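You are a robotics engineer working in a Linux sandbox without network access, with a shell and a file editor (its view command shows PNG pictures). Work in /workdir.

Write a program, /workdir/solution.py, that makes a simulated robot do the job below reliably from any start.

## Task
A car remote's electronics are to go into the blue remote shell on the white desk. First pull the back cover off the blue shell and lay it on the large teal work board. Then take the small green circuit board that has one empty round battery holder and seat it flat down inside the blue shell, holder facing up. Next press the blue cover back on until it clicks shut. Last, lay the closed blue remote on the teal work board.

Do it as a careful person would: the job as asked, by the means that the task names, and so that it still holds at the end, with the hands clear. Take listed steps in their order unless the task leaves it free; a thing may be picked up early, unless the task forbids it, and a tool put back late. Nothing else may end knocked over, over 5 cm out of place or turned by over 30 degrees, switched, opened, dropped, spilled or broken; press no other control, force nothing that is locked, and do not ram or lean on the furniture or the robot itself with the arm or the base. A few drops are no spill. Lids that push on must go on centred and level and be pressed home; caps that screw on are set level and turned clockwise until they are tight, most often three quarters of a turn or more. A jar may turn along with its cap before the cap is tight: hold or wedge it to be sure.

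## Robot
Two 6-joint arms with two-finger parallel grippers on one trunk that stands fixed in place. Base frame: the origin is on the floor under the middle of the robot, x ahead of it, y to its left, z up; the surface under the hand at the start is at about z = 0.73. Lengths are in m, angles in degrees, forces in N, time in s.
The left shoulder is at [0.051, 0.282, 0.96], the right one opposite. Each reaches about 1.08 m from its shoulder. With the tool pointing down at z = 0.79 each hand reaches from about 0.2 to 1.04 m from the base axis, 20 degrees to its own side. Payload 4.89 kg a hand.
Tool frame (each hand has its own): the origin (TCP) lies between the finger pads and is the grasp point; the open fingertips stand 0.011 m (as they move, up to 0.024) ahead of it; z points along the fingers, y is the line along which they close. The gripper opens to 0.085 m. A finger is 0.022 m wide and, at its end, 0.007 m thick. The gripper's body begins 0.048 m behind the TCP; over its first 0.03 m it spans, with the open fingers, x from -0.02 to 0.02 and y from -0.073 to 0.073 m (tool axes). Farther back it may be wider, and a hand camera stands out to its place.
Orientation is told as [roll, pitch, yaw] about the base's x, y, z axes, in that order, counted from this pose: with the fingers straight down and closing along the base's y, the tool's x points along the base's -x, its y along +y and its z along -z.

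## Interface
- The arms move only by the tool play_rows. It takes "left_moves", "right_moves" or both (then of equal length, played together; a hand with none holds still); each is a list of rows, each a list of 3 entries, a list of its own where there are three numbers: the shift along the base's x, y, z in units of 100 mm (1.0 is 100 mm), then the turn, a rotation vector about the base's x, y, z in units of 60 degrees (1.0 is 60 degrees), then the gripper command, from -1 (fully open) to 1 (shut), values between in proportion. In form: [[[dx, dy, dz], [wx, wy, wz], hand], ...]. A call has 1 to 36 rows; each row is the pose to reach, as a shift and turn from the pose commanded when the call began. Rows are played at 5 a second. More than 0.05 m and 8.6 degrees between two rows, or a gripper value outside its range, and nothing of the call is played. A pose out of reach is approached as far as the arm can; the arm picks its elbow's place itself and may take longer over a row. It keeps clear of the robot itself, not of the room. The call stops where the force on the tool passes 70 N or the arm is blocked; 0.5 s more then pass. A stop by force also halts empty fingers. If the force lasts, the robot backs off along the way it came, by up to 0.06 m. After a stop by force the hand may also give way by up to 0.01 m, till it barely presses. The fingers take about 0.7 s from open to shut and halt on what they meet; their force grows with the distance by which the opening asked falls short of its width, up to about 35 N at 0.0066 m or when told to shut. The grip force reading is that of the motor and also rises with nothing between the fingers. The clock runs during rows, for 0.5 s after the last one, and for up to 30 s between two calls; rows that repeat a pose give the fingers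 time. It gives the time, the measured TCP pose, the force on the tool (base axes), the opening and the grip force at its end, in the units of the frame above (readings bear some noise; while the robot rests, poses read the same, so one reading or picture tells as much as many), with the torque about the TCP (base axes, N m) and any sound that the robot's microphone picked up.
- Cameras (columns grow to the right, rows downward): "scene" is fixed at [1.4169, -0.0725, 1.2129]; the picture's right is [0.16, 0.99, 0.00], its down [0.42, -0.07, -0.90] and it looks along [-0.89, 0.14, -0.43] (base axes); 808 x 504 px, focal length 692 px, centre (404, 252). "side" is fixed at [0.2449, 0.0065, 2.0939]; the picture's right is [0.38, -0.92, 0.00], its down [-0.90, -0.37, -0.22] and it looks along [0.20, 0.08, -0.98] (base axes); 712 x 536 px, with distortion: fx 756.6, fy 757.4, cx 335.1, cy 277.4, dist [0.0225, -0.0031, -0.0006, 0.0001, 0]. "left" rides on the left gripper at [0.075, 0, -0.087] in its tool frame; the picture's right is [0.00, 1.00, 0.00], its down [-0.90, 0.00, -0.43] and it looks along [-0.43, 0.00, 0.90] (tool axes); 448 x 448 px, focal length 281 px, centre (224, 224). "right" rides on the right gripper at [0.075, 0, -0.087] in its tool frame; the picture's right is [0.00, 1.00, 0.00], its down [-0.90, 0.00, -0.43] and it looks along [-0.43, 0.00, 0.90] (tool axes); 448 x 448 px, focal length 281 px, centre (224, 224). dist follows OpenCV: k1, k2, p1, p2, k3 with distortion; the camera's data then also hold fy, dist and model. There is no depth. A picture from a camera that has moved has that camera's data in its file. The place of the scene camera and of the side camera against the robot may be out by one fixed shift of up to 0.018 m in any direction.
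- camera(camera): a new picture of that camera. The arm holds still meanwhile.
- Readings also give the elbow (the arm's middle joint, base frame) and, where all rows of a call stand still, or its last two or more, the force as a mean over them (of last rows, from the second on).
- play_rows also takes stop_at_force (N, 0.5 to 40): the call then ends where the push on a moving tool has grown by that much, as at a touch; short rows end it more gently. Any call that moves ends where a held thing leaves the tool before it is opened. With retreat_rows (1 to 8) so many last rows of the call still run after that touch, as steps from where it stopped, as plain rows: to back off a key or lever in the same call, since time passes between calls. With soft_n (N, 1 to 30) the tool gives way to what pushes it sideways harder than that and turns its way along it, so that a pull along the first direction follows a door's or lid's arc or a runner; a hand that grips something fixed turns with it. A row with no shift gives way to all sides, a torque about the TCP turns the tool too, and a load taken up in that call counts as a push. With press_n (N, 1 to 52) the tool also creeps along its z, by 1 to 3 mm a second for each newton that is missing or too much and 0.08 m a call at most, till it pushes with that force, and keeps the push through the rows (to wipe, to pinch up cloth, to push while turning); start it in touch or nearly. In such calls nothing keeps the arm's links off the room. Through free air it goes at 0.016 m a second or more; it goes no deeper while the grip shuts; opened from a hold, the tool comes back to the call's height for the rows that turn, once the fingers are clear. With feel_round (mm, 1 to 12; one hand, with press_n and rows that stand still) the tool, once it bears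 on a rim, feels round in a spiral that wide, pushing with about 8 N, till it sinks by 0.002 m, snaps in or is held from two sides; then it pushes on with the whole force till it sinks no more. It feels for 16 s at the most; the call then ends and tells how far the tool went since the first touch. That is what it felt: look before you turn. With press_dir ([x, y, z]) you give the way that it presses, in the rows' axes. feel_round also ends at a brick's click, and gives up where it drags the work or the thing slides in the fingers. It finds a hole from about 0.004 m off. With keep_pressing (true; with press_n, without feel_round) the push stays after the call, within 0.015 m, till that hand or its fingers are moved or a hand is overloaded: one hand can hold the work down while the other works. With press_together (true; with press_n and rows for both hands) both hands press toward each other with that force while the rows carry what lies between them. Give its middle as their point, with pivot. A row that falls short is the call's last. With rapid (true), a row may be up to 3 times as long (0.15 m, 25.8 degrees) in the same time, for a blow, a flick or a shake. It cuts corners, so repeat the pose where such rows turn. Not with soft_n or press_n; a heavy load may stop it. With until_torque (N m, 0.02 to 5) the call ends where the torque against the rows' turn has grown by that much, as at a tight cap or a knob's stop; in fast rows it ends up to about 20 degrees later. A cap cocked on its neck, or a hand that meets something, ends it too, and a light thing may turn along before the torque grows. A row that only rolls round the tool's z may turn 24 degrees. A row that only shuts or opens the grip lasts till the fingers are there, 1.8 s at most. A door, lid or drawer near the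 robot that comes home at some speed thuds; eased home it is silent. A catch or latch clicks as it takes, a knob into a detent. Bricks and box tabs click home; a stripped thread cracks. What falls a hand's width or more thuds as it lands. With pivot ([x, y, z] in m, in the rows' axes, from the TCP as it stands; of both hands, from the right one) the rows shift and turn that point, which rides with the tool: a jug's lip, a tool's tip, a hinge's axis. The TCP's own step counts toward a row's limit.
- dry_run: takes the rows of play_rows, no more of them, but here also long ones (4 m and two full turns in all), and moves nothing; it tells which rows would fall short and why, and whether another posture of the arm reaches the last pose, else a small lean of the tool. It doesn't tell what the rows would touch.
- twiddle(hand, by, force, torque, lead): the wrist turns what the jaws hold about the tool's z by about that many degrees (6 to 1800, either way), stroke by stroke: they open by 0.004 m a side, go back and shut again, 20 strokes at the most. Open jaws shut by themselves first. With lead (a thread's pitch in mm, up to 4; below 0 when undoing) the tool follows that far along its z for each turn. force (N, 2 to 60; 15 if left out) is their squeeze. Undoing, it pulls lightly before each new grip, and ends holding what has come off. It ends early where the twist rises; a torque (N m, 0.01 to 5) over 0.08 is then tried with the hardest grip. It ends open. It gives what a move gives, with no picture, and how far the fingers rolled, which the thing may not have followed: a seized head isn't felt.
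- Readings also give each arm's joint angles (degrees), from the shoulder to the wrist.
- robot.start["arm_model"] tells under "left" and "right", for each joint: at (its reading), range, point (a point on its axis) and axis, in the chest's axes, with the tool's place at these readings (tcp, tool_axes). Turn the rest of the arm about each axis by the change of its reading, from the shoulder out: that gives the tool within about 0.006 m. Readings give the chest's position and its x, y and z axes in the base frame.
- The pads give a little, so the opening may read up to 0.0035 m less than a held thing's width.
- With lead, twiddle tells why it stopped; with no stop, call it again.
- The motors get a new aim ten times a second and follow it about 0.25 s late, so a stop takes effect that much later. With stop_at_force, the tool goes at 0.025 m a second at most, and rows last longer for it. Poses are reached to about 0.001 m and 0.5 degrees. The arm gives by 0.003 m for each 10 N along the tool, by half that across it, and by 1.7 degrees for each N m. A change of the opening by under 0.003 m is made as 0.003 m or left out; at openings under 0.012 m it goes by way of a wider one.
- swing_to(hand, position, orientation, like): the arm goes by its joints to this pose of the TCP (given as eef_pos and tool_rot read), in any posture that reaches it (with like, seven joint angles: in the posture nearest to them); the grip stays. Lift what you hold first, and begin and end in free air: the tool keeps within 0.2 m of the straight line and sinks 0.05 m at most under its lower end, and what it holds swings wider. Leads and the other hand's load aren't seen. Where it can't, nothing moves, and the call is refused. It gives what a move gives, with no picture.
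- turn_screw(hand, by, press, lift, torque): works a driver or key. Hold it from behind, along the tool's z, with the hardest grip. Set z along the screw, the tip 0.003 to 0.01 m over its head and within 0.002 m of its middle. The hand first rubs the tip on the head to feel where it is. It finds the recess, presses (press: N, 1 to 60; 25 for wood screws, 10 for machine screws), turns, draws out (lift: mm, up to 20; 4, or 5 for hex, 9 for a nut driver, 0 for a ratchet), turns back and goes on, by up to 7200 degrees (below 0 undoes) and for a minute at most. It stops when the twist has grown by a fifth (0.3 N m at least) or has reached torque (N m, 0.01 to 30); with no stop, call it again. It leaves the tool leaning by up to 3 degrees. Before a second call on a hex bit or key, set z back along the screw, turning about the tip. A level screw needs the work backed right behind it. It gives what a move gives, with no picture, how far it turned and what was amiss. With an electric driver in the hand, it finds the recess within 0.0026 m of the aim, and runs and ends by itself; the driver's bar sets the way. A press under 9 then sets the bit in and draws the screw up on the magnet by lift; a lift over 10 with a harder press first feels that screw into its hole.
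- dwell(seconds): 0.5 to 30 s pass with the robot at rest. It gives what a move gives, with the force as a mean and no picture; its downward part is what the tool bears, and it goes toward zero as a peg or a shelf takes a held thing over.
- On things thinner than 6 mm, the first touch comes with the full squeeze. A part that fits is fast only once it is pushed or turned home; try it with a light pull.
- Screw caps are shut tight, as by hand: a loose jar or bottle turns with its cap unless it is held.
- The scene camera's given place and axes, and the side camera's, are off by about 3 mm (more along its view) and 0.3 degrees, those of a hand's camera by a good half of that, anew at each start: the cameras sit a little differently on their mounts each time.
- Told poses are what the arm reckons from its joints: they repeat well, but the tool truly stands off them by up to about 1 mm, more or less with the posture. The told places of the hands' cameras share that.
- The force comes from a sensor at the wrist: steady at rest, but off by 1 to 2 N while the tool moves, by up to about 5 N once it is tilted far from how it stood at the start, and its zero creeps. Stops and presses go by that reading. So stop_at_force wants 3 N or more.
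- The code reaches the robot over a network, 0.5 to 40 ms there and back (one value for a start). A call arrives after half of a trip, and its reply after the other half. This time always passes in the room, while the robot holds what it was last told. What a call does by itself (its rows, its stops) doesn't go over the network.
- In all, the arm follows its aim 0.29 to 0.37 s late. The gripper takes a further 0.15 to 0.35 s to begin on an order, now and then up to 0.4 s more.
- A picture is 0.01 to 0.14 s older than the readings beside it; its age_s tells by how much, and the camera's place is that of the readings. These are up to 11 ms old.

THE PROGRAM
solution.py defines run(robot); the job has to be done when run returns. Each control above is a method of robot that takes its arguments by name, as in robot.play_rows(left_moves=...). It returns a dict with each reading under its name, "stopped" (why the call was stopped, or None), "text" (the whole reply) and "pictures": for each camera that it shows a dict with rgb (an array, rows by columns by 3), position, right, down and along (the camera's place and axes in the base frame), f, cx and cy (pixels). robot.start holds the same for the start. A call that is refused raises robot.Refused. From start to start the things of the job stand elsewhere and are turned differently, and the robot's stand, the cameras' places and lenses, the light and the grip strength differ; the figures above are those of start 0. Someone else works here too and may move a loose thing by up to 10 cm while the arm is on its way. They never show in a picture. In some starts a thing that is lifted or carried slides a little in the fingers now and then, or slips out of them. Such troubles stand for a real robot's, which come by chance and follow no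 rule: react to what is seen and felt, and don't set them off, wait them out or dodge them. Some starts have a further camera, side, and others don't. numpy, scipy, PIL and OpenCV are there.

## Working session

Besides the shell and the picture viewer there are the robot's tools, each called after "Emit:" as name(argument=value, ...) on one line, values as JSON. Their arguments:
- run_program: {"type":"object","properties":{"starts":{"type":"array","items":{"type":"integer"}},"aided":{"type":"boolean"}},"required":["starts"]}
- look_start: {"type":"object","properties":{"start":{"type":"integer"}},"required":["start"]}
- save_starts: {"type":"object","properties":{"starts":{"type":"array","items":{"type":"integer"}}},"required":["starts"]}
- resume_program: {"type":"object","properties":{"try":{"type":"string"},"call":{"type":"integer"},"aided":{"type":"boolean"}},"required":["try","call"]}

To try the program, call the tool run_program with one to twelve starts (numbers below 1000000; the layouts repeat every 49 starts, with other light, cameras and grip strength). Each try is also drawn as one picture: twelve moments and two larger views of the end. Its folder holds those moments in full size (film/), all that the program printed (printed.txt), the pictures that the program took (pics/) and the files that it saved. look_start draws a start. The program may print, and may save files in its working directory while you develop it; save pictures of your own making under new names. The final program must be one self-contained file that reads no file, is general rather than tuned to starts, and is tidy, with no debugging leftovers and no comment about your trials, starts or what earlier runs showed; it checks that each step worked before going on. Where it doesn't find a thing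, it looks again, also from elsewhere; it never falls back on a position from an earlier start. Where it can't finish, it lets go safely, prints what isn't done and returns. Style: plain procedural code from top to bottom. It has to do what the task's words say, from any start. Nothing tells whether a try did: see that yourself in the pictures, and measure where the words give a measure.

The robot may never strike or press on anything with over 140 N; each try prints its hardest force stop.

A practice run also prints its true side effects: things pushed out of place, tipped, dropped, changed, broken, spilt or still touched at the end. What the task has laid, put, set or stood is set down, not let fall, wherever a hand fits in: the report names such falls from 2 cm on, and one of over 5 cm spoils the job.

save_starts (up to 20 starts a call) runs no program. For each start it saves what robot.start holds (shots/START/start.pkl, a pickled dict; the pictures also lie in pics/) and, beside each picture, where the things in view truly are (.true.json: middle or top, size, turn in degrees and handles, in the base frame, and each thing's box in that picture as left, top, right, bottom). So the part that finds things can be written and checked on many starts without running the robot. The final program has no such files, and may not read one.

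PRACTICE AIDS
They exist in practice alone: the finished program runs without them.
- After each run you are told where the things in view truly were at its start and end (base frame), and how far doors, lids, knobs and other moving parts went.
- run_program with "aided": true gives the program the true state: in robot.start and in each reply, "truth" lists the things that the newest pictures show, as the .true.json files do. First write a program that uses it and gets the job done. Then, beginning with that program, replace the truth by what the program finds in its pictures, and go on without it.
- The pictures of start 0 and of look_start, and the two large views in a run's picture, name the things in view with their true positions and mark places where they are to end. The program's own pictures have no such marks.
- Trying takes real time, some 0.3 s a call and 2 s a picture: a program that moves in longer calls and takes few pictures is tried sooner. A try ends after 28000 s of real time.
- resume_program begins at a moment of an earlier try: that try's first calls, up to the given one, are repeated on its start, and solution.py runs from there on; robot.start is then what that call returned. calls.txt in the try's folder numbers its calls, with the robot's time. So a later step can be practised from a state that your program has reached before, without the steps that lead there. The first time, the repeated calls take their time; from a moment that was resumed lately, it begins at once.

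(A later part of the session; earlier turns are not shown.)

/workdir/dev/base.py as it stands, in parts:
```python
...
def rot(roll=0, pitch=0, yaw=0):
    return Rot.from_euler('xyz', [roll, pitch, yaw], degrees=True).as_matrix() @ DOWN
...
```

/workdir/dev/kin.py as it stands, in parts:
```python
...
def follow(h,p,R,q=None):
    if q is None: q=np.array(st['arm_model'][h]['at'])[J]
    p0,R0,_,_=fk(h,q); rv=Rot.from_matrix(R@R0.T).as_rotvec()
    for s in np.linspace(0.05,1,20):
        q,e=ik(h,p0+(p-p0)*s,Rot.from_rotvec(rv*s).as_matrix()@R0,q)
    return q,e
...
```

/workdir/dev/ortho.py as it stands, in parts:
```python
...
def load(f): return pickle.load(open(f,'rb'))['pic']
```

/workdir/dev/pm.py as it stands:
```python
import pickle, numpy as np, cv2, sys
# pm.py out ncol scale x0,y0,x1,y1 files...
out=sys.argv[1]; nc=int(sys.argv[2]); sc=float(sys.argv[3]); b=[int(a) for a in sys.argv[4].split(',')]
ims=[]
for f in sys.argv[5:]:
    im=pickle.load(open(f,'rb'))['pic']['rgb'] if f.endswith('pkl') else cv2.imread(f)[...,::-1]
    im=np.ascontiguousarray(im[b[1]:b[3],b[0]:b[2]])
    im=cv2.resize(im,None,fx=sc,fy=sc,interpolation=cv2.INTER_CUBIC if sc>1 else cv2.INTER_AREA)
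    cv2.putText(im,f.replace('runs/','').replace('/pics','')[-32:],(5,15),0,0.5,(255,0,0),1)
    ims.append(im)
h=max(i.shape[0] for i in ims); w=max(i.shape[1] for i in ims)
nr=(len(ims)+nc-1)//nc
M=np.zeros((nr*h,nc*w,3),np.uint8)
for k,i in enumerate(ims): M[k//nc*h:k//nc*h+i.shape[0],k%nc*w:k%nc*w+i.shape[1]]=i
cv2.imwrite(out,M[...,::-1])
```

Emit:
resume_program(try="012_start0", call=67, aided=true)

```text
start 0: the program ran to its end; ended at 133 s after 12 calls; force stops 0; side effects: new shell/cap is still touched; picture: runs/015_start0/film.png
truly, at the start (base frame, m): new remote shell middle [0.587, -0.09, 0.735], turned -180.0 degrees; work board middle [0.619, 0.252, 0.736], turned -112.0 degrees; grey remote's circuit board middle [0.697, -0.081, 0.732], turned 37.0 degrees; blue remote's front shell top [0.58, -0.09, 0.736], turned -180.0 degrees; small plastic bag middle [0.563, 0.215, 0.744]; small plastic bag middle [0.558, 0.298, 0.744]; open plastic bag middle [0.55, 0.405, 0.789]; bag of spare parts middle [0.75, 0.378, 0.772]; signal tester button middle [0.686, -0.275, 0.755], slid to -0.0 (shut 0.0, open 0.002); coin cell middle [0.542, -0.315, 0.736], turned -90.0 degrees; signal tester middle [0.68, -0.275, 0.741], turned -90.0 degrees; coin cell middle [0.539, -0.345, 0.736], turned -90.0 degrees; cell tester button middle [0.671, -0.365, 0.755], slid to -0.0 (shut 0.0, open 0.002); cell tray middle [0.54, -0.345, 0.733], turned 90.0 degrees; plastic job tag middle [0.682, -0.18, 0.731], turned -94.0 degrees; remote back cover middle [0.58, -0.09, 0.742], turned -180.0 degrees
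truly, at the end (base frame, m): new remote shell middle [0.588, -0.089, 0.734], turned 179.0 degrees; work board middle [0.619, 0.252, 0.736], turned -112.0 degrees; blue remote's front shell top [0.581, -0.089, 0.735], turned 179.0 degrees; remote back cover middle [0.581, -0.089, 0.742], turned 179.0 degrees; plastic job tag middle [0.682, -0.18, 0.731], turned -94.0 degrees; plastic job tag middle [0.729, -0.168, 0.731], turned -87.0 degrees; signal tester button middle [0.686, -0.275, 0.755], slid to -0.0 (shut 0.0, open 0.002); cell tester button middle [0.671, -0.365, 0.755], slid to -0.0 (shut 0.0, open 0.002); coin cell middle [0.542, -0.315, 0.736], turned -90.0 degrees; signal tester middle [0.68, -0.275, 0.741], turned -90.0 degrees; coin cell middle [0.539, -0.345, 0.736], turned -90.0 degrees; cell tester middle [0.665, -0.365, 0.742], turned -90.0 degrees; cell tray middle [0.54, -0.345, 0.733], turned 90.0 degrees; coin cell middle [0.542, -0.375, 0.736], turned -90.0 degrees; remote shell middle [0.607, -0.469, 0.741], turned 176.0 degrees; used cell pot middle [0.772, -0.39, 0.753], turned -90.0 degrees
truly, parts that move: signal tester button slides from 0 (shut) to 2 (open) mm: -0 at the start, -0 to -0 on the way, -0 at the end; cell tester button slides from 0 (shut) to 2 (open) mm: -0 at the start, -0 to -0 on the way, -0 at the end
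7] F [-5.1, 3.99, 27.04] T [0.09, 0.1, 0.02] w 0.0 24.9 ['heard: snap']
      new remote shell ([0.588, -0.089, 0.734], 179.0, 0, [0.73, 0.738])
      remote back cover ([0.581, -0.089, 0.742], 179.0, 0, [0.738, 0.745])
{'name': 'new remote shell', 'centre': [0.588, -0.089, 0.734], 'size': [0.09, 0.04, 0.008], 'yaw': 179.0, 'tilt': 0, 'foot_top_z': [0.73, 0.738]}
{'name': 'work board', 'centre': [0.619, 0.252, 0.736], 'size': [0.46, 0.35, 0.012], 'yaw': -112.0, 'tilt': 0, 'foot_top_z': [0.73, 0.742]}
{'name': "grey remote's circuit board", 'centre': [0.582, -0.088, 0.737], 'size': [0.068, 0.032, 0.004], 'yaw': 178.0, 'tilt': 0, 'foot_top_z': [0.735, 0.739]}
{'name': "blue remote's front shell", 'top': [0.581, -0.089, 0.735], 'size': [0.071, 0.034], 'yaw': 179.0}
{'name': 'remote back cover', 'centre': [0.581, -0.089, 0.742], 'size': [0.076, 0.04, 0.007], 'yaw': 179.0, 'tilt': 0, 'foot_top_z': [0.738, 0.745]}
{'name': 'plastic job tag', 'centre': [0.682, -0.18, 0.731], 'size': [0.07, 0.04, 0.002], 'yaw': -94.0, 'tilt': 0, 'foot_top_z': [0.73, 0.732]}
{'name': 'plastic job tag', 'centre': [0.729, -0.168, 0.731], 'size': [0.07, 0.04, 0.002], 'yaw': -87.0, 'tilt': 0, 'foot_top_z': [0.73, 0.732]}
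{'name': 'signal tester button', 'centre': [0.686, -0.275, 0.755], 'moves': 'slides', 'axis': [0.0, 0.0, -1.0], 'now': -0.0, 'shut_open': [0.0, 0.002]}
{'name': 'cell tester button', 'centre': [0.671, -0.365, 0.755], 'moves': 'slides', 'axis': [0.0, 0.0, -1.0], 'now': -0.0, 'shut_open': [0.0, 0.002]}
{'name': 'coin cell', 'centre': [0.542, -0.315, 0.736], 'size': [0.02, 0.02, 0.003], 'yaw': -90.0, 'tilt': 0, 'foot_top_z': [0.734, 0.737]}
{'name': 'signal tester', 'centre': [0.68, -0.275, 0.741], 'size': [0.07, 0.115, 0.022], 'yaw': -90.0, 'tilt': 0, 'foot_top_z': [0.73, 0.752]}
{'name': 'coin cell', 'centre': [0.539, -0.345, 0.736], 'size': [0.02, 0.02, 0.003], 'yaw': -90.0, 'tilt': 0, 'foot_top_z': [0.734, 0.737]}
{'name': 'cell tester', 'centre': [0.665, -0.365, 0.742], 'size': [0.06, 0.115, 0.024], 'yaw': -90.0, 'tilt': 0, 'foot_top_z': [0.73, 0.754]}
{'name': 'cell tray', 'centre': [0.54, -0.345, 0.733], 'size': [0.1, 0.055, 0.007], 'yaw': 90.0, 'tilt': 0, 'foot_top_z': [0.73, 0.737]}
{'name': 'coin cell', 'centre': [0.542, -0.375, 0.736], 'size': [0.02, 0.02, 0.003], 'yaw': -90.0, 'tilt': 0, 'foot_top_z': [0.734, 0.737]}
{'name': 'remote shell', 'centre': [0.607, -0.469, 0.741], 'size': [0.068, 0.036, 0.014], 'yaw': 176.0, 'tilt': 0, 'foot_top_z': [0.734, 0.748]}
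```

```bash
cd /workdir; cut -c1-250 runs/015_start0/printed.txt | head -45; python3 dev/pm.py dev/v.png 4 0.9 0,0,448,448 runs/012_start0/h*.pkl runs/015_start0/h0.pkl
```

```text
cover touch l [0.5702, -0.0888, 0.7646] [-0.2, 0.1, -0.6] F [0.0, 0.7, 1.6] T [-0.11, 0.03, 0.01] w 0.0396 34.2 ['stopped in row 10 (left hand): the force on the tool changed by as much as was asked; the ']
      new remote shell ([0.588, -0.089, 0.735], 179.0, 0, [0.73, 0.739])
      remote back cover ([0.581, -0.089, 0.743], 179.0, 0, [0.74, 0.747])
open l [0.5703, -0.0888, 0.7646] [-0.2, 0.1, -0.6] F [0.21, 1.04, 0.3] T [-0.15, 0.04, 0.01] w 0.0554 0.1 []
      new remote shell ([0.588, -0.089, 0.735], 179.0, 0, [0.73, 0.739])
      remote back cover ([0.581, -0.089, 0.743], 179.0, 0, [0.74, 0.747])
      new remote shell ([0.588, -0.089, 0.735], 179.0, 0, [0.73, 0.739])
      remote back cover ([0.581, -0.089, 0.743], 179.0, 0, [0.74, 0.747])
top touch l [0.5803, -0.0892, 0.7718] [-0.2, 0.1, -0.7] F [0.2, 0.2, 1.9] T [-0.01, 0.02, 0.01] w 0.0 24.3 ['stopped in row 10 (left hand): the force on the tool changed by as much as was asked; the ']
      new remote shell ([0.588, -0.089, 0.735], 179.0, 0, [0.73, 0.739])
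      remote back cover ([0.581, -0.089, 0.743], 179.0, 0, [0.74, 0.747])
press 8 l [0.5805, -0.0894, 0.7711] [-0.2, 0.0, -0.7] F [-1.18, 1.08, 7.11] T [-0.03, 0.04, 0.02] w 0.0 24.4 []
      new remote shell ([0.588, -0.089, 0.734], 179.0, 0, [0.73, 0.738])
      remote back cover ([0.581, -0.089, 0.743], 179.0, 0, [0.739, 0.746])
press 12 l [0.5803, -0.0895, 0.771] [-0.2, -0.1, -0.6] F [-0.95, 1.52, 11.27] T [-0.05, 0.03, 0.01] w 0.0 24.5 []
      new remote shell ([0.588, -0.089, 0.734], 179.0, 0, [0.73, 0.738])
      remote back cover ([0.581, -0.089, 0.743], 179.0, 0, [0.739, 0.746])
press 16 l [0.5805, -0.0895, 0.7709] [-0.3, 0.0, -0.7] F [-2.5, 1.8, 15.65] T [-0.06, 0.09, 0.02] w 0.0 24.2 []
      new remote shell ([0.588, -0.089, 0.734], 179.0, 0, [0.73, 0.738])
      remote back cover ([0.581, -0.089, 0.743], 179.0, 0, [0.739, 0.746])
press 20 l [0.5805, -0.0895, 0.7709] [-0.4, -0.1, -0.7] F [-2.43, 2.4, 19.27] T [-0.05, 0.01, 0.02] w 0.0 25.1 []
      new remote shell ([0.588, -0.089, 0.734], 179.0, 0, [0.73, 0.738])
      remote back cover ([0.581, -0.089, 0.743], 179.0, 0, [0.739, 0.746])
press 24 l [0.5805, -0.0896, 0.7708] [-0.4, -0.2, -0.7] F [-3.01, 3.41, 23.38] T [0.01, 0.09, 0.02] w 0.0 25.0 []
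      new remote shell ([0.588, -0.089, 0.734], 179.0, 0, [0.73, 0.738])
      remote back cover ([0.581, -0.089, 0.743], 179.0, 0, [0.739, 0.746])
press 28 l [0.5803, -0.0895, 0.77] [-0.2, 0.0, -0.7] F [-5.1, 3.99, 27.04] T [0.09, 0.1, 0.02] w 0.0 24.9 ['heard: snap']
      new remote shell ([0.588, -0.089, 0.734], 179.0, 0, [0.73, 0.738])
      remote back cover ([0.581, -0.089, 0.742], 179.0, 0, [0.738, 0.745])
{'name': 'new remote shell', 'centre': [0.588, -0.089, 0.734], 'size': [0.09, 0.04, 0.008], 'yaw': 179.0, 'tilt': 0, 'foot_top_z': [0.73, 0.738]}
{'name': 'work board', 'centre': [0.619, 0.252, 0.736], 'size': [0.46, 0.35, 0.012], 'yaw': -112.0, 'tilt': 0, 'foot_top_z': [0.73, 0.742]}
{'name': "grey remote's circuit board", 'centre': [0.582, -0.088, 0.737], 'size': [0.068, 0.032, 0.004], 'yaw': 178.0, 'tilt': 0, 'foot_top_z': [0.735, 0.739]}
{'name': "blue remote's front shell", 'top': [0.581, -0.089, 0.735], 'size': [0.071, 0.034], 'yaw': 179.0}
{'name': 'remote back cover', 'centre': [0.581, -0.089, 0.742], 'size': [0.076, 0.04, 0.007], 'yaw': 179.0, 'tilt': 0, 'foot_top_z': [0.738, 0.745]}
{'name': 'plastic job tag', 'centre': [0.682, -0.18, 0.731], 'size': [0.07, 0.04, 0.002], 'yaw': -94.0, 'tilt': 0, 'foot_top_z': [0.73, 0.732]}
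{'name': 'plastic job tag', 'centre': [0.729, -0.168, 0.731], 'size': [0.07, 0.04, 0.002], 'yaw': -87.0, 'tilt': 0, 'foot_top_z': [0.73, 0.732]}
{'name': 'signal tester button', 'centre': [0.686, -0.275, 0.755], 'moves': 'slides', 'axis': [0.0, 0.0, -1.0], 'now': -0.0, 'shut_open': [0.0, 0.002]}
{'name': 'cell tester button', 'centre': [0.671, -0.365, 0.755], 'moves': 'slides', 'axis': [0.0, 0.0, -1.0], 'now': -0.0, 'shut_open': [0.0, 0.002]}
{'name': 'coin cell', 'centre': [0.542, -0.315, 0.736], 'size': [0.02, 0.02, 0.003], 'yaw': -90.0, 'tilt': 0, 'foot_top_z': [0.734, 0.737]}
{'name': 'signal tester', 'centre': [0.68, -0.275, 0.741], 'size': [0.07, 0.115, 0.022], 'yaw': -90.0, 'tilt': 0, 'foot_top_z': [0.73, 0.752]}
{'name': 'coin cell', 'centre': [0.539, -0.345, 0.736], 'size': [0.02, 0.02, 0.003], 'yaw': -90.0, 'tilt': 0, 'foot_top_z': [0.734, 0.737]}
{'name': 'cell tester', 'centre': [0.665, -0.365, 0.742], 'size': [0.06, 0.115, 0.024], 'yaw': -90.0, 'tilt': 0, 'foot_top_z': [0.73, 0.754]}
{'name': 'cell tray', 'centre': [0.54, -0.345, 0.733], 'size': [0.1, 0.055, 0.007], 'yaw': 90.0, 'tilt': 0, 'foot_top_z': [0.73, 0.737]}
{'name': 'coin cell', 'centre': [0.542, -0.375, 0.736], 'size': [0.02, 0.02, 0.003], 'yaw': -90.0, 'tilt': 0, 'foot_top_z': [0.734, 0.737]}
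{'name': 'remote shell', 'centre': [0.607, -0.469, 0.741], 'size': [0.068, 0.036, 0.014], 'yaw': 176.0, 'tilt': 0, 'foot_top_z': [0.734, 0.748]}
```

View /workdir/dev/v.png

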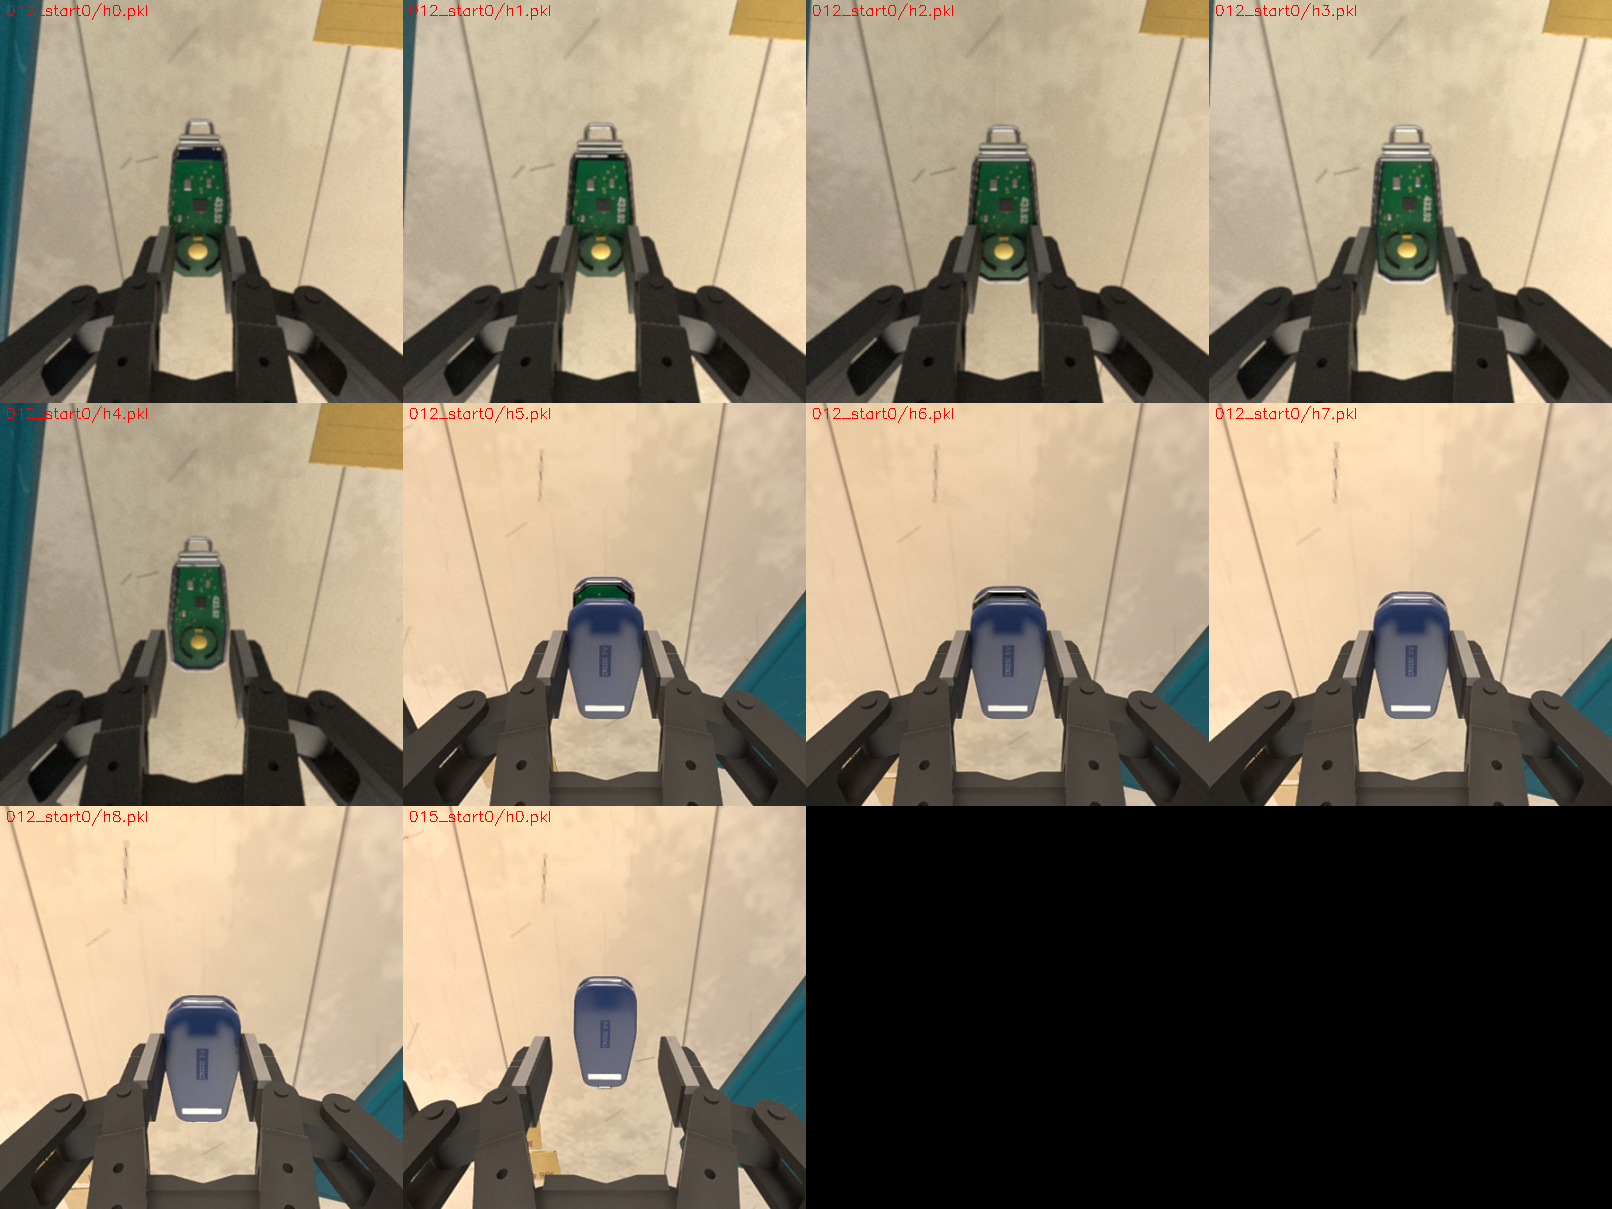

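```bash
cd /workdir; python3 - <<'E'
import sys; sys.path.insert(0,'dev')
from kin import *
np.set_printoptions(precision=1,suppress=True,linewidth=200)
for h in ('left','right'):
    for p in ([0.58,-0.09],[0.5,-0.25],[0.85,-0.02],[0.45,-0.02],[0.6,0.2],[0.85,-0.3],[0.45,-0.3]):
        for yaw in (0,60):
            q,e=follow(h,np.array([*p,0.77]),rot(0,0,yaw)); print(h,p,yaw,q,'%.3f'%e)
E
python3 - <<'E'
import json
for s in range(49):
    T={}
    import glob
    for f in glob.glob(f'/workdir/shots/{s}/pics/*.true.json'):
        for t in json.load(open(f))['things']: T[t['name']]=t
    g=lambda n:(T[n]['centre'][:2],T[n].get('yaw')) if n in T else None
    print(s,g('remote back cover'),g("grey remote's circuit board"),g('work board'),g('remote shell'), sorted(set(T)-{'remote back cover',"grey remote's circuit board",'work board','remote shell','new remote shell',"blue remote's front shell",'small plastic bag','open plastic bag','bag of spare parts','signal tester button','coin cell','signal tester','cell tester button','cell tray','plastic job tag','cell tester','used cell pot'}))
E
```

```text
left [0.58, -0.09] 0 [ 33.8  46.3  81.7 128.   90.   33.8] 0.000
left [0.58, -0.09] 60 [ 33.8  46.3  81.7 128.   90.   93.8] 0.000
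left [0.5, -0.25] 0 [ 47.1  55.   64.2 119.2  90.   47.1] 0.000
left [0.5, -0.25] 60 [ 47.1  55.   64.2 119.2  90.  107.1] 0.000
left [0.85, -0.02] 0 [20.6 73.7 26.1 99.8 90.  20.6] 0.000
left [0.85, -0.02] 60 [20.6 73.8 26.  99.8 90.  80.6] 0.000
left [0.45, -0.02] 0 [ 35.3  32.5 109.  141.4  90.   35.3] 0.000
left [0.45, -0.02] 60 [ 35.3  32.5 109.  141.4  90.   95.3] 0.000
left [0.6, 0.2] 0 [  8.9  32.  109.8 141.8  90.    8.9] 0.000
left [0.6, 0.2] 60 [  8.9  32.  109.8 141.8  90.   68.9] 0.000
left [0.85, -0.3] 0 [35.1 94.4 -9.8 70.9 90.  35.1] 0.120
left [0.85, -0.3] 60 [35.1 76.5  7.5 90.1 90.  95.1] 0.151
left [0.45, -0.3] 0 [ 52.1  57.4  59.4 116.8  90.   52.1] 0.000
left [0.45, -0.3] 60 [ 52.1  57.4  59.4 116.8  90.  112.1] 0.000
right [0.58, -0.09] 0 [ 19.8  35.  104.  139.   90.   19.8] 0.000
right [0.58, -0.09] 60 [ 19.8  35.  104.  139.   90.  -40.2] 0.000
right [0.5, -0.25] 0 [  4.6  22.1 128.5 150.6  90.    4.6] 0.000
right [0.5, -0.25] 60 [  4.6  22.1 128.5 150.6  90.  -55.4] 0.000
right [0.85, -0.02] 0 [ 18.2  68.9  36.  104.9  90.   18.2] 0.000
right [0.85, -0.02] 60 [ 18.2  68.9  36.1 104.9  90.  -41.8] 0.000
right [0.45, -0.02] 0 [ 31.9  29.8 114.1 143.9  90.   31.9] 0.000
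right [0.45, -0.02] 60 [ 31.8  29.8 114.1 143.9  90.  -28.2] 0.000
right [0.6, 0.2] 0 [ 39.6  57.9  58.5 116.3  90.   39.6] 0.000
right [0.6, 0.2] 60 [ 39.6  57.9  58.5 116.4  90.  -20.4] 0.000
right [0.85, -0.3] 0 [ -1.   54.7  64.9 119.6  90.   -1. ] 0.000
right [0.85, -0.3] 60 [ -1.   54.7  64.9 119.6  90.  -61. ] 0.000
right [0.45, -0.3] 0 [ -2.1  16.4 138.6 155.1  90.   -2.1] 0.000
right [0.45, -0.3] 60 [ -2.1  16.4 138.7 155.1  90.  -62.1] 0.000
0 ([0.58, -0.09], -180.0) ([0.697, -0.081], 37.0) ([0.619, 0.252], -112.0) None []
1 None ([0.632, -0.164], 21.0) ([0.574, 0.264], -50.0) ([0.657, -0.469], 176.0) []
2 ([0.53, -0.14], -180.0) ([0.674, -0.142], 146.0) ([0.516, 0.24], -23.0) None []
3 ([0.63, -0.04], -180.0) ([0.571, -0.096], -175.0) ([0.598, 0.305], 30.0) None []
4 None ([0.49, -0.211], 61.0) ([0.584, 0.202], 83.0) ([0.557, -0.469], 176.0) []
5 None ([0.517, -0.178], -91.0) ([0.578, 0.199], 14.0) ([0.693, -0.469], 3.0) ['thin coin cell']
6 None ([0.47, -0.063], 1.0) ([0.573, 0.188], -180.0) None []
7 None ([0.558, -0.224], -123.0) ([0.496, 0.18], 176.0) None []
8 ([0.58, -0.09], -180.0) ([0.579, -0.172], -94.0) ([0.606, 0.293], 178.0) None []
9 None ([0.495, -0.161], 86.0) ([0.654, 0.262], -95.0) None ['thin coin cell']
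10 None ([0.522, -0.129], -99.0) ([0.549, 0.257], 161.0) None []
11 None ([0.579, -0.218], -136.0) ([0.632, 0.212], 106.0) ([0.657, -0.469], 176.0) []
12 None ([0.567, -0.197], 164.0) ([0.631, 0.082], 177.0) ([0.607, -0.577], 1.0) []
13 ([0.58, -0.04], -180.0) ([0.669, -0.017], -77.0) ([0.559, 0.339], 179.0) None []
14 None ([0.794, -0.242], -108.0) ([0.534, 0.264], -103.0) ([0.607, -0.469], 176.0) []
15 None ([0.56, -0.213], 102.0) ([0.541, 0.19], -133.0) None []
16 None ([0.587, -0.225], 77.0) ([0.521, 0.199], -35.0) ([0.607, -0.519], 176.0) []
17 None ([0.846, -0.291], -78.0) ([0.65, 0.17], -168.0) ([0.743, -0.469], 3.0) []
18 None ([0.62, -0.212], 62.0) ([0.558, 0.217], 51.0) None ['thin coin cell']
19 None ([0.551, -0.116], -50.0) ([0.593, 0.217], 8.0) None []
20 ([0.53, -0.09], -180.0) ([0.549, -0.19], 85.0) ([0.527, 0.22], -79.0) None []
21 ([0.63, -0.14], -180.0) ([0.55, -0.249], 71.0) ([0.639, 0.132], 1.0) None []
22 None ([0.638, -0.05], 103.0) ([0.481, 0.223], 5.0) None ['tape roll']
23 ([0.53, -0.04], -180.0) ([0.505, -0.182], 124.0) ([0.512, 0.299], 34.0) None []
24 ([0.63, -0.09], -180.0) ([0.604, -0.229], -178.0) ([0.597, 0.227], -73.0) ([0.657, -0.469], 176.0) []
25 None ([0.7, -0.087], 27.0) ([0.51, 0.187], 166.0) None ['thin coin cell']
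26 None ([0.593, -0.18], -44.0) ([0.492, 0.241], 74.0) ([0.693, -0.469], 3.0) []
27 None ([0.572, -0.16], -166.0) ([0.616, 0.263], -7.0) ([0.743, -0.469], 3.0) ['thin coin cell']
28 None ([0.533, -0.155], 178.0) ([0.507, 0.264], 75.0) ([0.557, -0.469], 176.0) ['thin coin cell']
29 ([0.58, -0.09], -180.0) ([0.528, -0.237], -42.0) ([0.629, 0.213], 83.0) None []
30 None ([0.553, -0.23], 104.0) ([0.583, 0.152], 87.0) ([0.643, -0.519], 3.0) ['thin coin cell']
31 None ([0.545, -0.089], 122.0) ([0.678, 0.246], -111.0) None []
32 None ([0.557, -0.226], -64.0) ([0.494, 0.193], 107.0) ([0.607, -0.519], 176.0) []
33 ([0.53, -0.09], -180.0) ([0.451, -0.102], 70.0) ([0.559, 0.189], 14.0) None []
34 None ([0.541, -0.241], -21.0) ([0.549, 0.151], 3.0) ([0.607, -0.527], 1.0) []
35 None ([0.545, -0.128], -105.0) ([0.635, 0.309], 123.0) ([0.657, -0.419], 176.0) ['thin coin cell']
36 None ([0.532, -0.207], 162.0) ([0.505, 0.199], -21.0) ([0.693, -0.469], 3.0) []
37 ([0.63, -0.14], -180.0) ([0.847, -0.173], -120.0) ([0.692, 0.16], 95.0) None []
38 ([0.53, -0.04], -180.0) ([0.487, -0.138], 145.0) ([0.507, 0.324], 114.0) None ['tape roll']
39 ([0.53, -0.09], -180.0) ([0.551, -0.186], -128.0) ([0.497, 0.204], -79.0) None []
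40 None ([0.534, -0.298], -9.0) ([0.56, 0.141], -161.0) ([0.693, -0.519], 3.0) []
41 None ([0.556, -0.179], 174.0) ([0.606, 0.193], -11.0) None []
42 None ([0.458, -0.195], -110.0) ([0.498, 0.287], 54.0) ([0.643, -0.419], 3.0) []
43 None ([0.591, -0.132], 15.0) ([0.611, 0.225], 172.0) ([0.607, -0.419], 176.0) []
44 None ([0.597, -0.172], -161.0) ([0.528, 0.203], 8.0) ([0.607, -0.469], 176.0) ['thin coin cell']
45 ([0.58, -0.09], -180.0) ([0.782, -0.178], 112.0) ([0.544, 0.166], 179.0) ([0.607, -0.469], 176.0) []
46 ([0.58, -0.14], -180.0) ([0.694, -0.112], -145.0) ([0.605, 0.185], 178.0) None []
47 None ([0.56, -0.149], 17.0) ([0.63, 0.235], -178.0) None []
48 None ([0.652, -0.219], -14.0) ([0.631, 0.204], 114.0) None []
```

```bash
cd /workdir; cat > dev/collect.py <<'E'
import numpy as np, cv2, pickle
from scipy.spatial.transform import Rotation
DOWN = np.diag([-1.0, 1.0, -1.0])
S = {}
def axes(yaw, pitch=0.0, roll=0.0):
    return Rotation.from_euler('xyz', [roll, pitch, yaw], degrees=True).as_matrix() @ DOWN
def wrap(a): return (a + 180.0) % 360.0 - 180.0
def heading(yaw): return np.array([np.cos(np.radians(yaw)), np.sin(np.radians(yaw)), 0.0])
def tcp(h): return np.array(S['r'][h + '_eef_pos'])
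def angles(h):
    roll, pitch, yaw = S['r'][h + '_tool_rot']
    return np.array([S['yaw'][h] + wrap(yaw - S['yaw'][h]), pitch, roll])
def width(h): return S['r'][h + '_gripper_width']
def play(h, rows, **kw):
    S['r'] = S['robot'].play_rows(**{h + '_moves': rows}, **kw)
    S['yaw'][h] = angles(h)[0]
    S['heard'] += [l for l in S['r']['text'].split('\n') if l.startswith('heard')]
    if S['r']['stopped'] and 'stop_at_force' not in kw: print('   STOP', h, S['r']['stopped'][:200])
    return S['r']
def move(h, p=None, yaw=None, pitch=None, step=0.04, rest=2, **kw):
    while True:
        p0, a0 = tcp(h), angles(h)
        dp = np.zeros(3) if p is None else np.array(p) - p0
        da = np.zeros(3) if yaw is None else np.array([yaw, pitch or 0.0, 0.0]) - a0
        n = int(max(1, np.ceil(np.linalg.norm(dp) / step), np.ceil(np.linalg.norm(da) / 8.0)))
        m = min(n, 20 if np.linalg.norm(da) > 160 else 36 - rest)
        rows = []
        for k in list(range(1, m + 1)) + [m] * (rest if m == n else 0):
            turn = Rotation.from_matrix(axes(*(a0 + da * k / n)) @ axes(*a0).T).as_rotvec(degrees=True)
            rows.append([(dp * k / n * 10).tolist(), (turn / 60).tolist(), S['grip'][h]])
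        r = play(h, rows, **kw)
        if m == n or r['stopped']: return r
def grip(h, w):
    S['grip'][h] = float(np.clip(1 - 2 * w / 0.085, -1, 1))
    return play(h, [[[0, 0, 0], [0, 0, 0], S['grip'][h]]] * 5)
def tip(w): return np.interp(w, [0, 0.02, 0.032, 0.04, 0.05, 0.06, 0.085], [0.0239, 0.0241, 0.0233, 0.0223, 0.0205, 0.0187, 0.0108])
def touch(h, d): return move(h, tcp(h) - [0, 0, d], step=0.001, rest=0, stop_at_force=3)
def yaw_in(h, p, yaw):
    side = 1 if h == 'left' else -1
    dx, dy = p[0] - 0.06, p[1] - side * 0.42
    mid = np.degrees(np.arctan2(dy, dx) + side * np.arcsin(0.134 / np.hypot(dx, dy)))
    return mid + np.clip(wrap(yaw - mid), -170, 170)
def snap(cam, name):
    r = S['robot'].camera(camera=cam)
    S['truth'] = {t['name']: t for t in r['truth']}
    S['n'] += 1
    pickle.dump({'pic': r['pictures'][cam], 'hand': cam, 'r': {k: v for k, v in S['r'].items() if k not in ('pictures', 'truth')}, 'truth': r['truth']}, open('%03d_%s.pkl' % (S['n'], name), 'wb'))
NAMES = {'cover': 'remote back cover', 'pcb': "grey remote's circuit board", 'shell': 'new remote shell'}
def true(part, live=False):
    T = {t['name']: t for t in S['r']['truth']} if live else S['truth']
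    t = T.get(NAMES[part])
    if t is None: return None
    c = np.array(t['centre'])
    if part == 'shell':
        c[:2] = T["blue remote's front shell"]['top'][:2] if "blue remote's front shell" in T else c[:2] + 0.007 * heading(t['yaw'])[:2]
    return c, t['yaw'], t['tilt'], t['foot_top_z']
def say(tag, h, *parts):
    r = S['r']
    print('%6.1f %s %s' % (r['time_s'], tag, h[0]), r[h + '_eef_pos'], r[h + '_tool_rot'], 'F', r.get(h + '_mean force', r[h + '_contact_force']), 'w', width(h), r[h + '_finger_force'], S['heard'], *[(p, true(p, True)) for p in parts])
    S['heard'] = []
def view(h, c, yaw, ahead, side, z):
    yaw = yaw_in(h, c, yaw)
    p = c + (0.075 - ahead) * heading(yaw) + side * heading(yaw + 90); p[2] = z
    move(h, p, yaw)
def ring(h, part, name, base, z):
    c, y = true(part)[:2]
    y0 = yaw_in(h, c, y + base)
    for yaw in sorted(yaw_in(h, c, y0 + d) for d in (90, 180, -90)) + [y0]:
        for ahead, side in [(0.03, 0), (0.08, 0)] + ([(0.04, 0.05), (0.04, -0.05)] if yaw == y0 else []):
            view(h, c, yaw, ahead, side, z); snap(h, name)
def park(h):
    p = tcp(h); p[2] = max(p[2], 0.86); move(h, p, rest=0)
    move(h, [0.52, 0.22 if h == 'left' else -0.32, 0.98], 0.0, rest=0)
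def take_cover(name):
    L = 'left'
    for i in range(3):
        c, y, _, ft = true('cover'); g = c + 0.010 * heading(y); g[2] = ft[1] + 0.045
        move(L, g, yaw_in(L, g, y - 180)); snap(L, name)
        if np.abs(true('cover')[0] - c).max() < 0.002: break
        print('MOVED cover', c, true('cover'))
    grip(L, 0.0)
    move(L, [c[0], c[1], ft[1] + 0.029]); touch(L, 0.01); say('cover top', L, 'cover')
    top = tcp(L)[2] - tip(0)
    move(L, [g[0], g[1], top + 0.028], rest=0); grip(L, 0.055)
    move(L, [g[0], g[1], top - 0.0055 + tip(0.04)], step=0.005); snap(L, name + '_open')
    grip(L, 0.0); say('cover gripped', L, 'cover'); snap(L, name + '_gripped')
    return top
def board_spot(near, avoid=None):
    T = S['all']; b = T['work board']; best = None
    for x in np.arange(0.42, 0.78, 0.01):
        for y in np.arange(-0.1, 0.4, 0.01):
            d = np.array([x, y, 0]) - b['centre']
            room = min(0.23 - abs(d @ heading(b['yaw'])), 0.175 - abs(d @ heading(b['yaw'] + 90)))
            for t in S['bags']:
                room = min(room, -cv2.pointPolygonTest(cv2.convexHull(np.float32(t['corners'])[:, :2].copy()), (x, y), True) - (0.04 if t['top_z'] > 0.76 else 0))
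            sc = min(room, 0.065) * 10 - np.hypot(x - near[0], y - near[1])
            if best is None or sc > best[0]: best = (sc, x, y, room)
    return np.array([best[1], best[2], 0.742])
def run(robot):
    np.set_printoptions(precision=4, suppress=True)
    L, R = 'left', 'right'
    S.update(robot=robot, r=robot.start, n=0, yaw={L: 0.0, R: 0.0}, grip={L: -1.0, R: -1.0}, heard=[])
    S['all'] = {t['name']: t for t in robot.start['truth']}
    move(L, [0.55, 0.30, 1.03], 0.0, rest=0)
    move(R, [0.62, -0.15, 1.0], 0.0, 15); snap(R, 'survey'); S['all'].update(S['truth'])
    move(R, [0.62, -0.15, 1.0], 90, 15); snap(R, 'survey'); S['all'].update(S['truth'])
    park(R)
    move(L, [0.60, 0.10, 1.0], 0.0, 15); snap(L, 'survey'); S['all'].update(S['truth'])
    S['bags'] = [t for t in S['r']['truth'] + robot.start['truth'] if 'corners' in t]
    move(L, [0.60, -0.05, 1.0], 0.0, 15); snap(L, 'survey'); S['all'].update(S['truth'])
    c, y = true('cover')[:2]
    view(L, c, y - 180, 0.05, 0, 0.86); snap(L, 'remote_high')
    ring(L, 'cover', 'remote', -180, 0.795)
    top = take_cover('remote')
    c, y = true('cover')[:2]; home = (c.copy(), y)
    az = -55.0; u = heading(az)
    M = c - 0.010 * u; M[2] = tcp(L)[2] + 0.04
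    move(L, tcp(L) + [0, 0, 0.04], step=0.01, rest=0); move(L, M, az); snap(L, 'remote_held'); say('up', L, 'cover', 'shell')
    A = axes(az, 65); corner = 0.0223 * A[:, 2] + 0.011 * A[:, 0]
    bottom = top - 0.0157 + 0.04
    g = np.array([M[0], M[1], bottom + 0.005]) + 0.005 * u - corner
    grip(R, 0.06)
    move(R, g - 0.09 * A[:, 2] + [0, 0, 0.06], az, 65, rest=0); move(R, g - 0.05 * A[:, 2], az, 65); snap(R, 'remote_lean')
    move(R, g, az, 65, step=0.01); move(R, g, az, 65); snap(R, 'remote_lean_in'); say('in', R); grip(R, 0.0); say('shell gripped', R, 'shell')
    for k in range(1, 13):
        r = play(L, [[[0, 0, 0.01 * j], [0, 0, 0], 1.0] for j in (1, 2, 3, 3, 3)])
        done = 'pop' in r['text']; say('pull', L)
        if done or r['stopped']: break
    say('pulled', R, 'cover', 'shell')
    if not done: snap(L, 'fail'); snap(R, 'fail'); return
    spot = board_spot(c); print('spot', spot)
    move(L, M + [0, 0, 0.015], rest=0)
    B = spot - 0.01 * heading(0); B[2] = 0.742 + 0.0017 + 0.0223 + 0.015
    v = (B - M) * [1, 1, 0]; v /= np.linalg.norm(v)
    move(L, M + [0, 0, 0.015] + 0.07 * v, step=0.02, rest=0)
    move(L, B, 0.0, step=0.02); snap(L, 'cover_held'); say('over board', L, 'cover'); snap(R, 'shell_lean')
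    move(L, B - [0, 0, 0.01], rest=0); touch(L, 0.012); say('cover down', L, 'cover')
    grip(L, 0.055); move(L, B + [0, 0, 0.03]); snap(L, 'cover')
    c, y = true('shell', True)[:2] if true('shell', True) else (M + 0.01 * u, az + 180)
    H = M - 0.011 * u; H[2] = M[2] + 0.03
    move(L, H, az); snap(L, 'shell_in_right')
    H[2] = bottom + 0.0012 + 0.0223
    move(L, H, az, step=0.01); snap(L, 'shell_in_right'); grip(L, 0.0); say('take', L, 'shell')
    grip(R, 0.06); move(R, g - 0.08 * A[:, 2], az, 65, step=0.02, rest=0)
    move(R, g - 0.09 * A[:, 2] + [0, 0, 0.08], az, 65, rest=0); park(R)
    c, y = home
    P = c + 0.021 * heading(y); P[2] = H[2] - 0.02
    move(L, P, wrap(y - 180), step=0.02); snap(L, 'shell_held')
    move(L, P - [0, 0, 0.015], rest=0); touch(L, 0.012); say('shell down', L, 'shell')
    grip(L, 0.055); move(L, P + [0, 0, 0.03]); snap(L, 'shell'); park(L)
    grip(R, 0.085)
    move(R, [0.62, -0.15, 1.0], 0.0, 15); snap(R, 'survey2')
    c, y = true('shell')[:2]; view(R, c, y, 0.05, 0, 0.86); snap(R, 'shell_high')
    ring(R, 'shell', 'shell', 0, 0.795)
    move(R, [0.62, -0.15, 1.0], 0.0, 15); snap(R, 'survey2')
    c, y = true('pcb')[:2]; view(R, c, y, 0.05, 0, 0.86); snap(R, 'pcb_high')
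    ring(R, 'pcb', 'pcb', 0, 0.79)
    for i in range(3):
        c, y, _, ft = true('pcb'); g = c + 0.015 * heading(y); g[2] = 0.785
        move(R, g, yaw_in(R, g, y)); snap(R, 'pcb')
        if np.abs(true('pcb')[0] - c).max() < 0.002: break
    grip(R, 0.015); g[2] = ft[1] + 0.029; move(R, g); touch(R, 0.01); say('ring top', R, 'pcb')
    top = tcp(R)[2] - tip(0.015)
    move(R, tcp(R) + [0, 0, 0.003], rest=0); grip(R, 0.034)
    g[2] = top - 0.0022 + tip(0.025); move(R, g, step=0.002); snap(R, 'pcb_open'); grip(R, 0.0); say('pcb gripped', R, 'pcb'); snap(R, 'pcb_gripped')
    move(R, g + [0, 0, 0.025], step=0.005); snap(R, 'pcb_held'); say('pcb up', R, 'pcb')
    c, y = home; yaw = yaw_in(R, c, y)
    P = c + 0.05 * heading(y) + 0.05 * heading(y + 90); P[2] = tcp(R)[2]
    move(R, P, yaw, step=0.02); snap(R, 'pcb_beside'); say('beside', R, 'pcb')
    c, y = true('shell')[:2]; yaw = yaw_in(R, c, y)
    P = c + 0.015 * heading(y); P[2] = 0.7675; move(R, P + [0, 0, 0.01], yaw, step=0.02); move(R, P, yaw); snap(R, 'pcb_over')
    for i in range(2):
        pc, py = true('pcb', True)[:2]; P[:2] = tcp(R)[:2] + (c - pc)[:2]; yaw = angles(R)[0] + wrap(y - py); move(R, P, yaw)
    snap(R, 'pcb_over')
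    touch(R, 0.012); say('rim', R, 'pcb', 'shell'); grip(R, 0.033); say('dropped', R, 'pcb', 'shell')
    move(R, P + [0, 0, 0.025]); snap(R, 'filled'); park(R)
    grip(L, 0.085)
    view(L, c, y - 180, 0.05, 0, 0.86); snap(L, 'filled_high')
    ring(L, 'shell', 'filled', -180, 0.795); shell = true('shell')
    view(L, spot, 0, 0.05, 0, 0.87); snap(L, 'cover_high')
    if true('cover') is None: move(L, [0.60, 0.10, 1.0], 0.0, 15); snap(L, 'survey3')
    ring(L, 'cover', 'cover', -180, 0.825)
    take_cover('cover')
    move(L, tcp(L) + [0, 0, 0.018], step=0.006); snap(L, 'cover_held')
    c, y = shell[:2]; yaw = yaw_in(L, c, y - 180)
    P = c + 0.035 * heading(yaw) + 0.055 * heading(yaw + 90); P[2] = tcp(L)[2]
    move(L, P, yaw, step=0.02); snap(L, 'cover_beside'); say('beside', L, 'cover')
    c, y = true('shell')[:2]; yaw = yaw_in(L, c, y - 180)
    P = c + 0.010 * heading(y); P[2] = 0.770; move(L, P + [0, 0, 0.012], yaw, step=0.02); move(L, P, yaw); snap(L, 'cover_over')
    for i in range(2):
        pc, py = true('cover', True)[:2]; P[:2] = tcp(L)[:2] + (c - pc)[:2]; yaw = angles(L)[0] + wrap(y - py); move(L, P, yaw)
    touch(L, 0.012); say('cover on', L, 'cover', 'shell'); grip(L, 0.055)
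    move(L, P + [0, 0, 0.02]); snap(L, 'loose'); grip(L, 0.0)
    move(L, [c[0], c[1], 0.776]); touch(L, 0.012); say('top', L, 'cover')
    for f in range(8, 53, 4):
        r = play(L, [[[0, 0, 0], [0, 0, 0], 1.0]] * 5, press_n=f)
        if 'heard' in r['text']: say('press %d' % f, L)
        if 'snap' in r['text']: break
    play(L, [[[0, 0, 0.03 * k], [0, 0, 0], 1.0] for k in range(1, 13)]); grip(L, 0.085); snap(L, 'closed')
    take_cover('closed')
    move(L, tcp(L) + [0, 0, 0.03], step=0.006); snap(L, 'remote_held'); say('up', L, 'cover', 'shell')
    B[2] = tcp(L)[2]; move(L, B, 0.0, step=0.02); snap(L, 'remote_held')
    move(L, B - [0, 0, 0.012], rest=0); touch(L, 0.015); say('down', L, 'cover', 'shell'); grip(L, 0.055)
    move(L, B + [0, 0, 0.02]); snap(L, 'final'); park(L)
E
cp dev/collect.py solution.py
```

```text
(no output)
```

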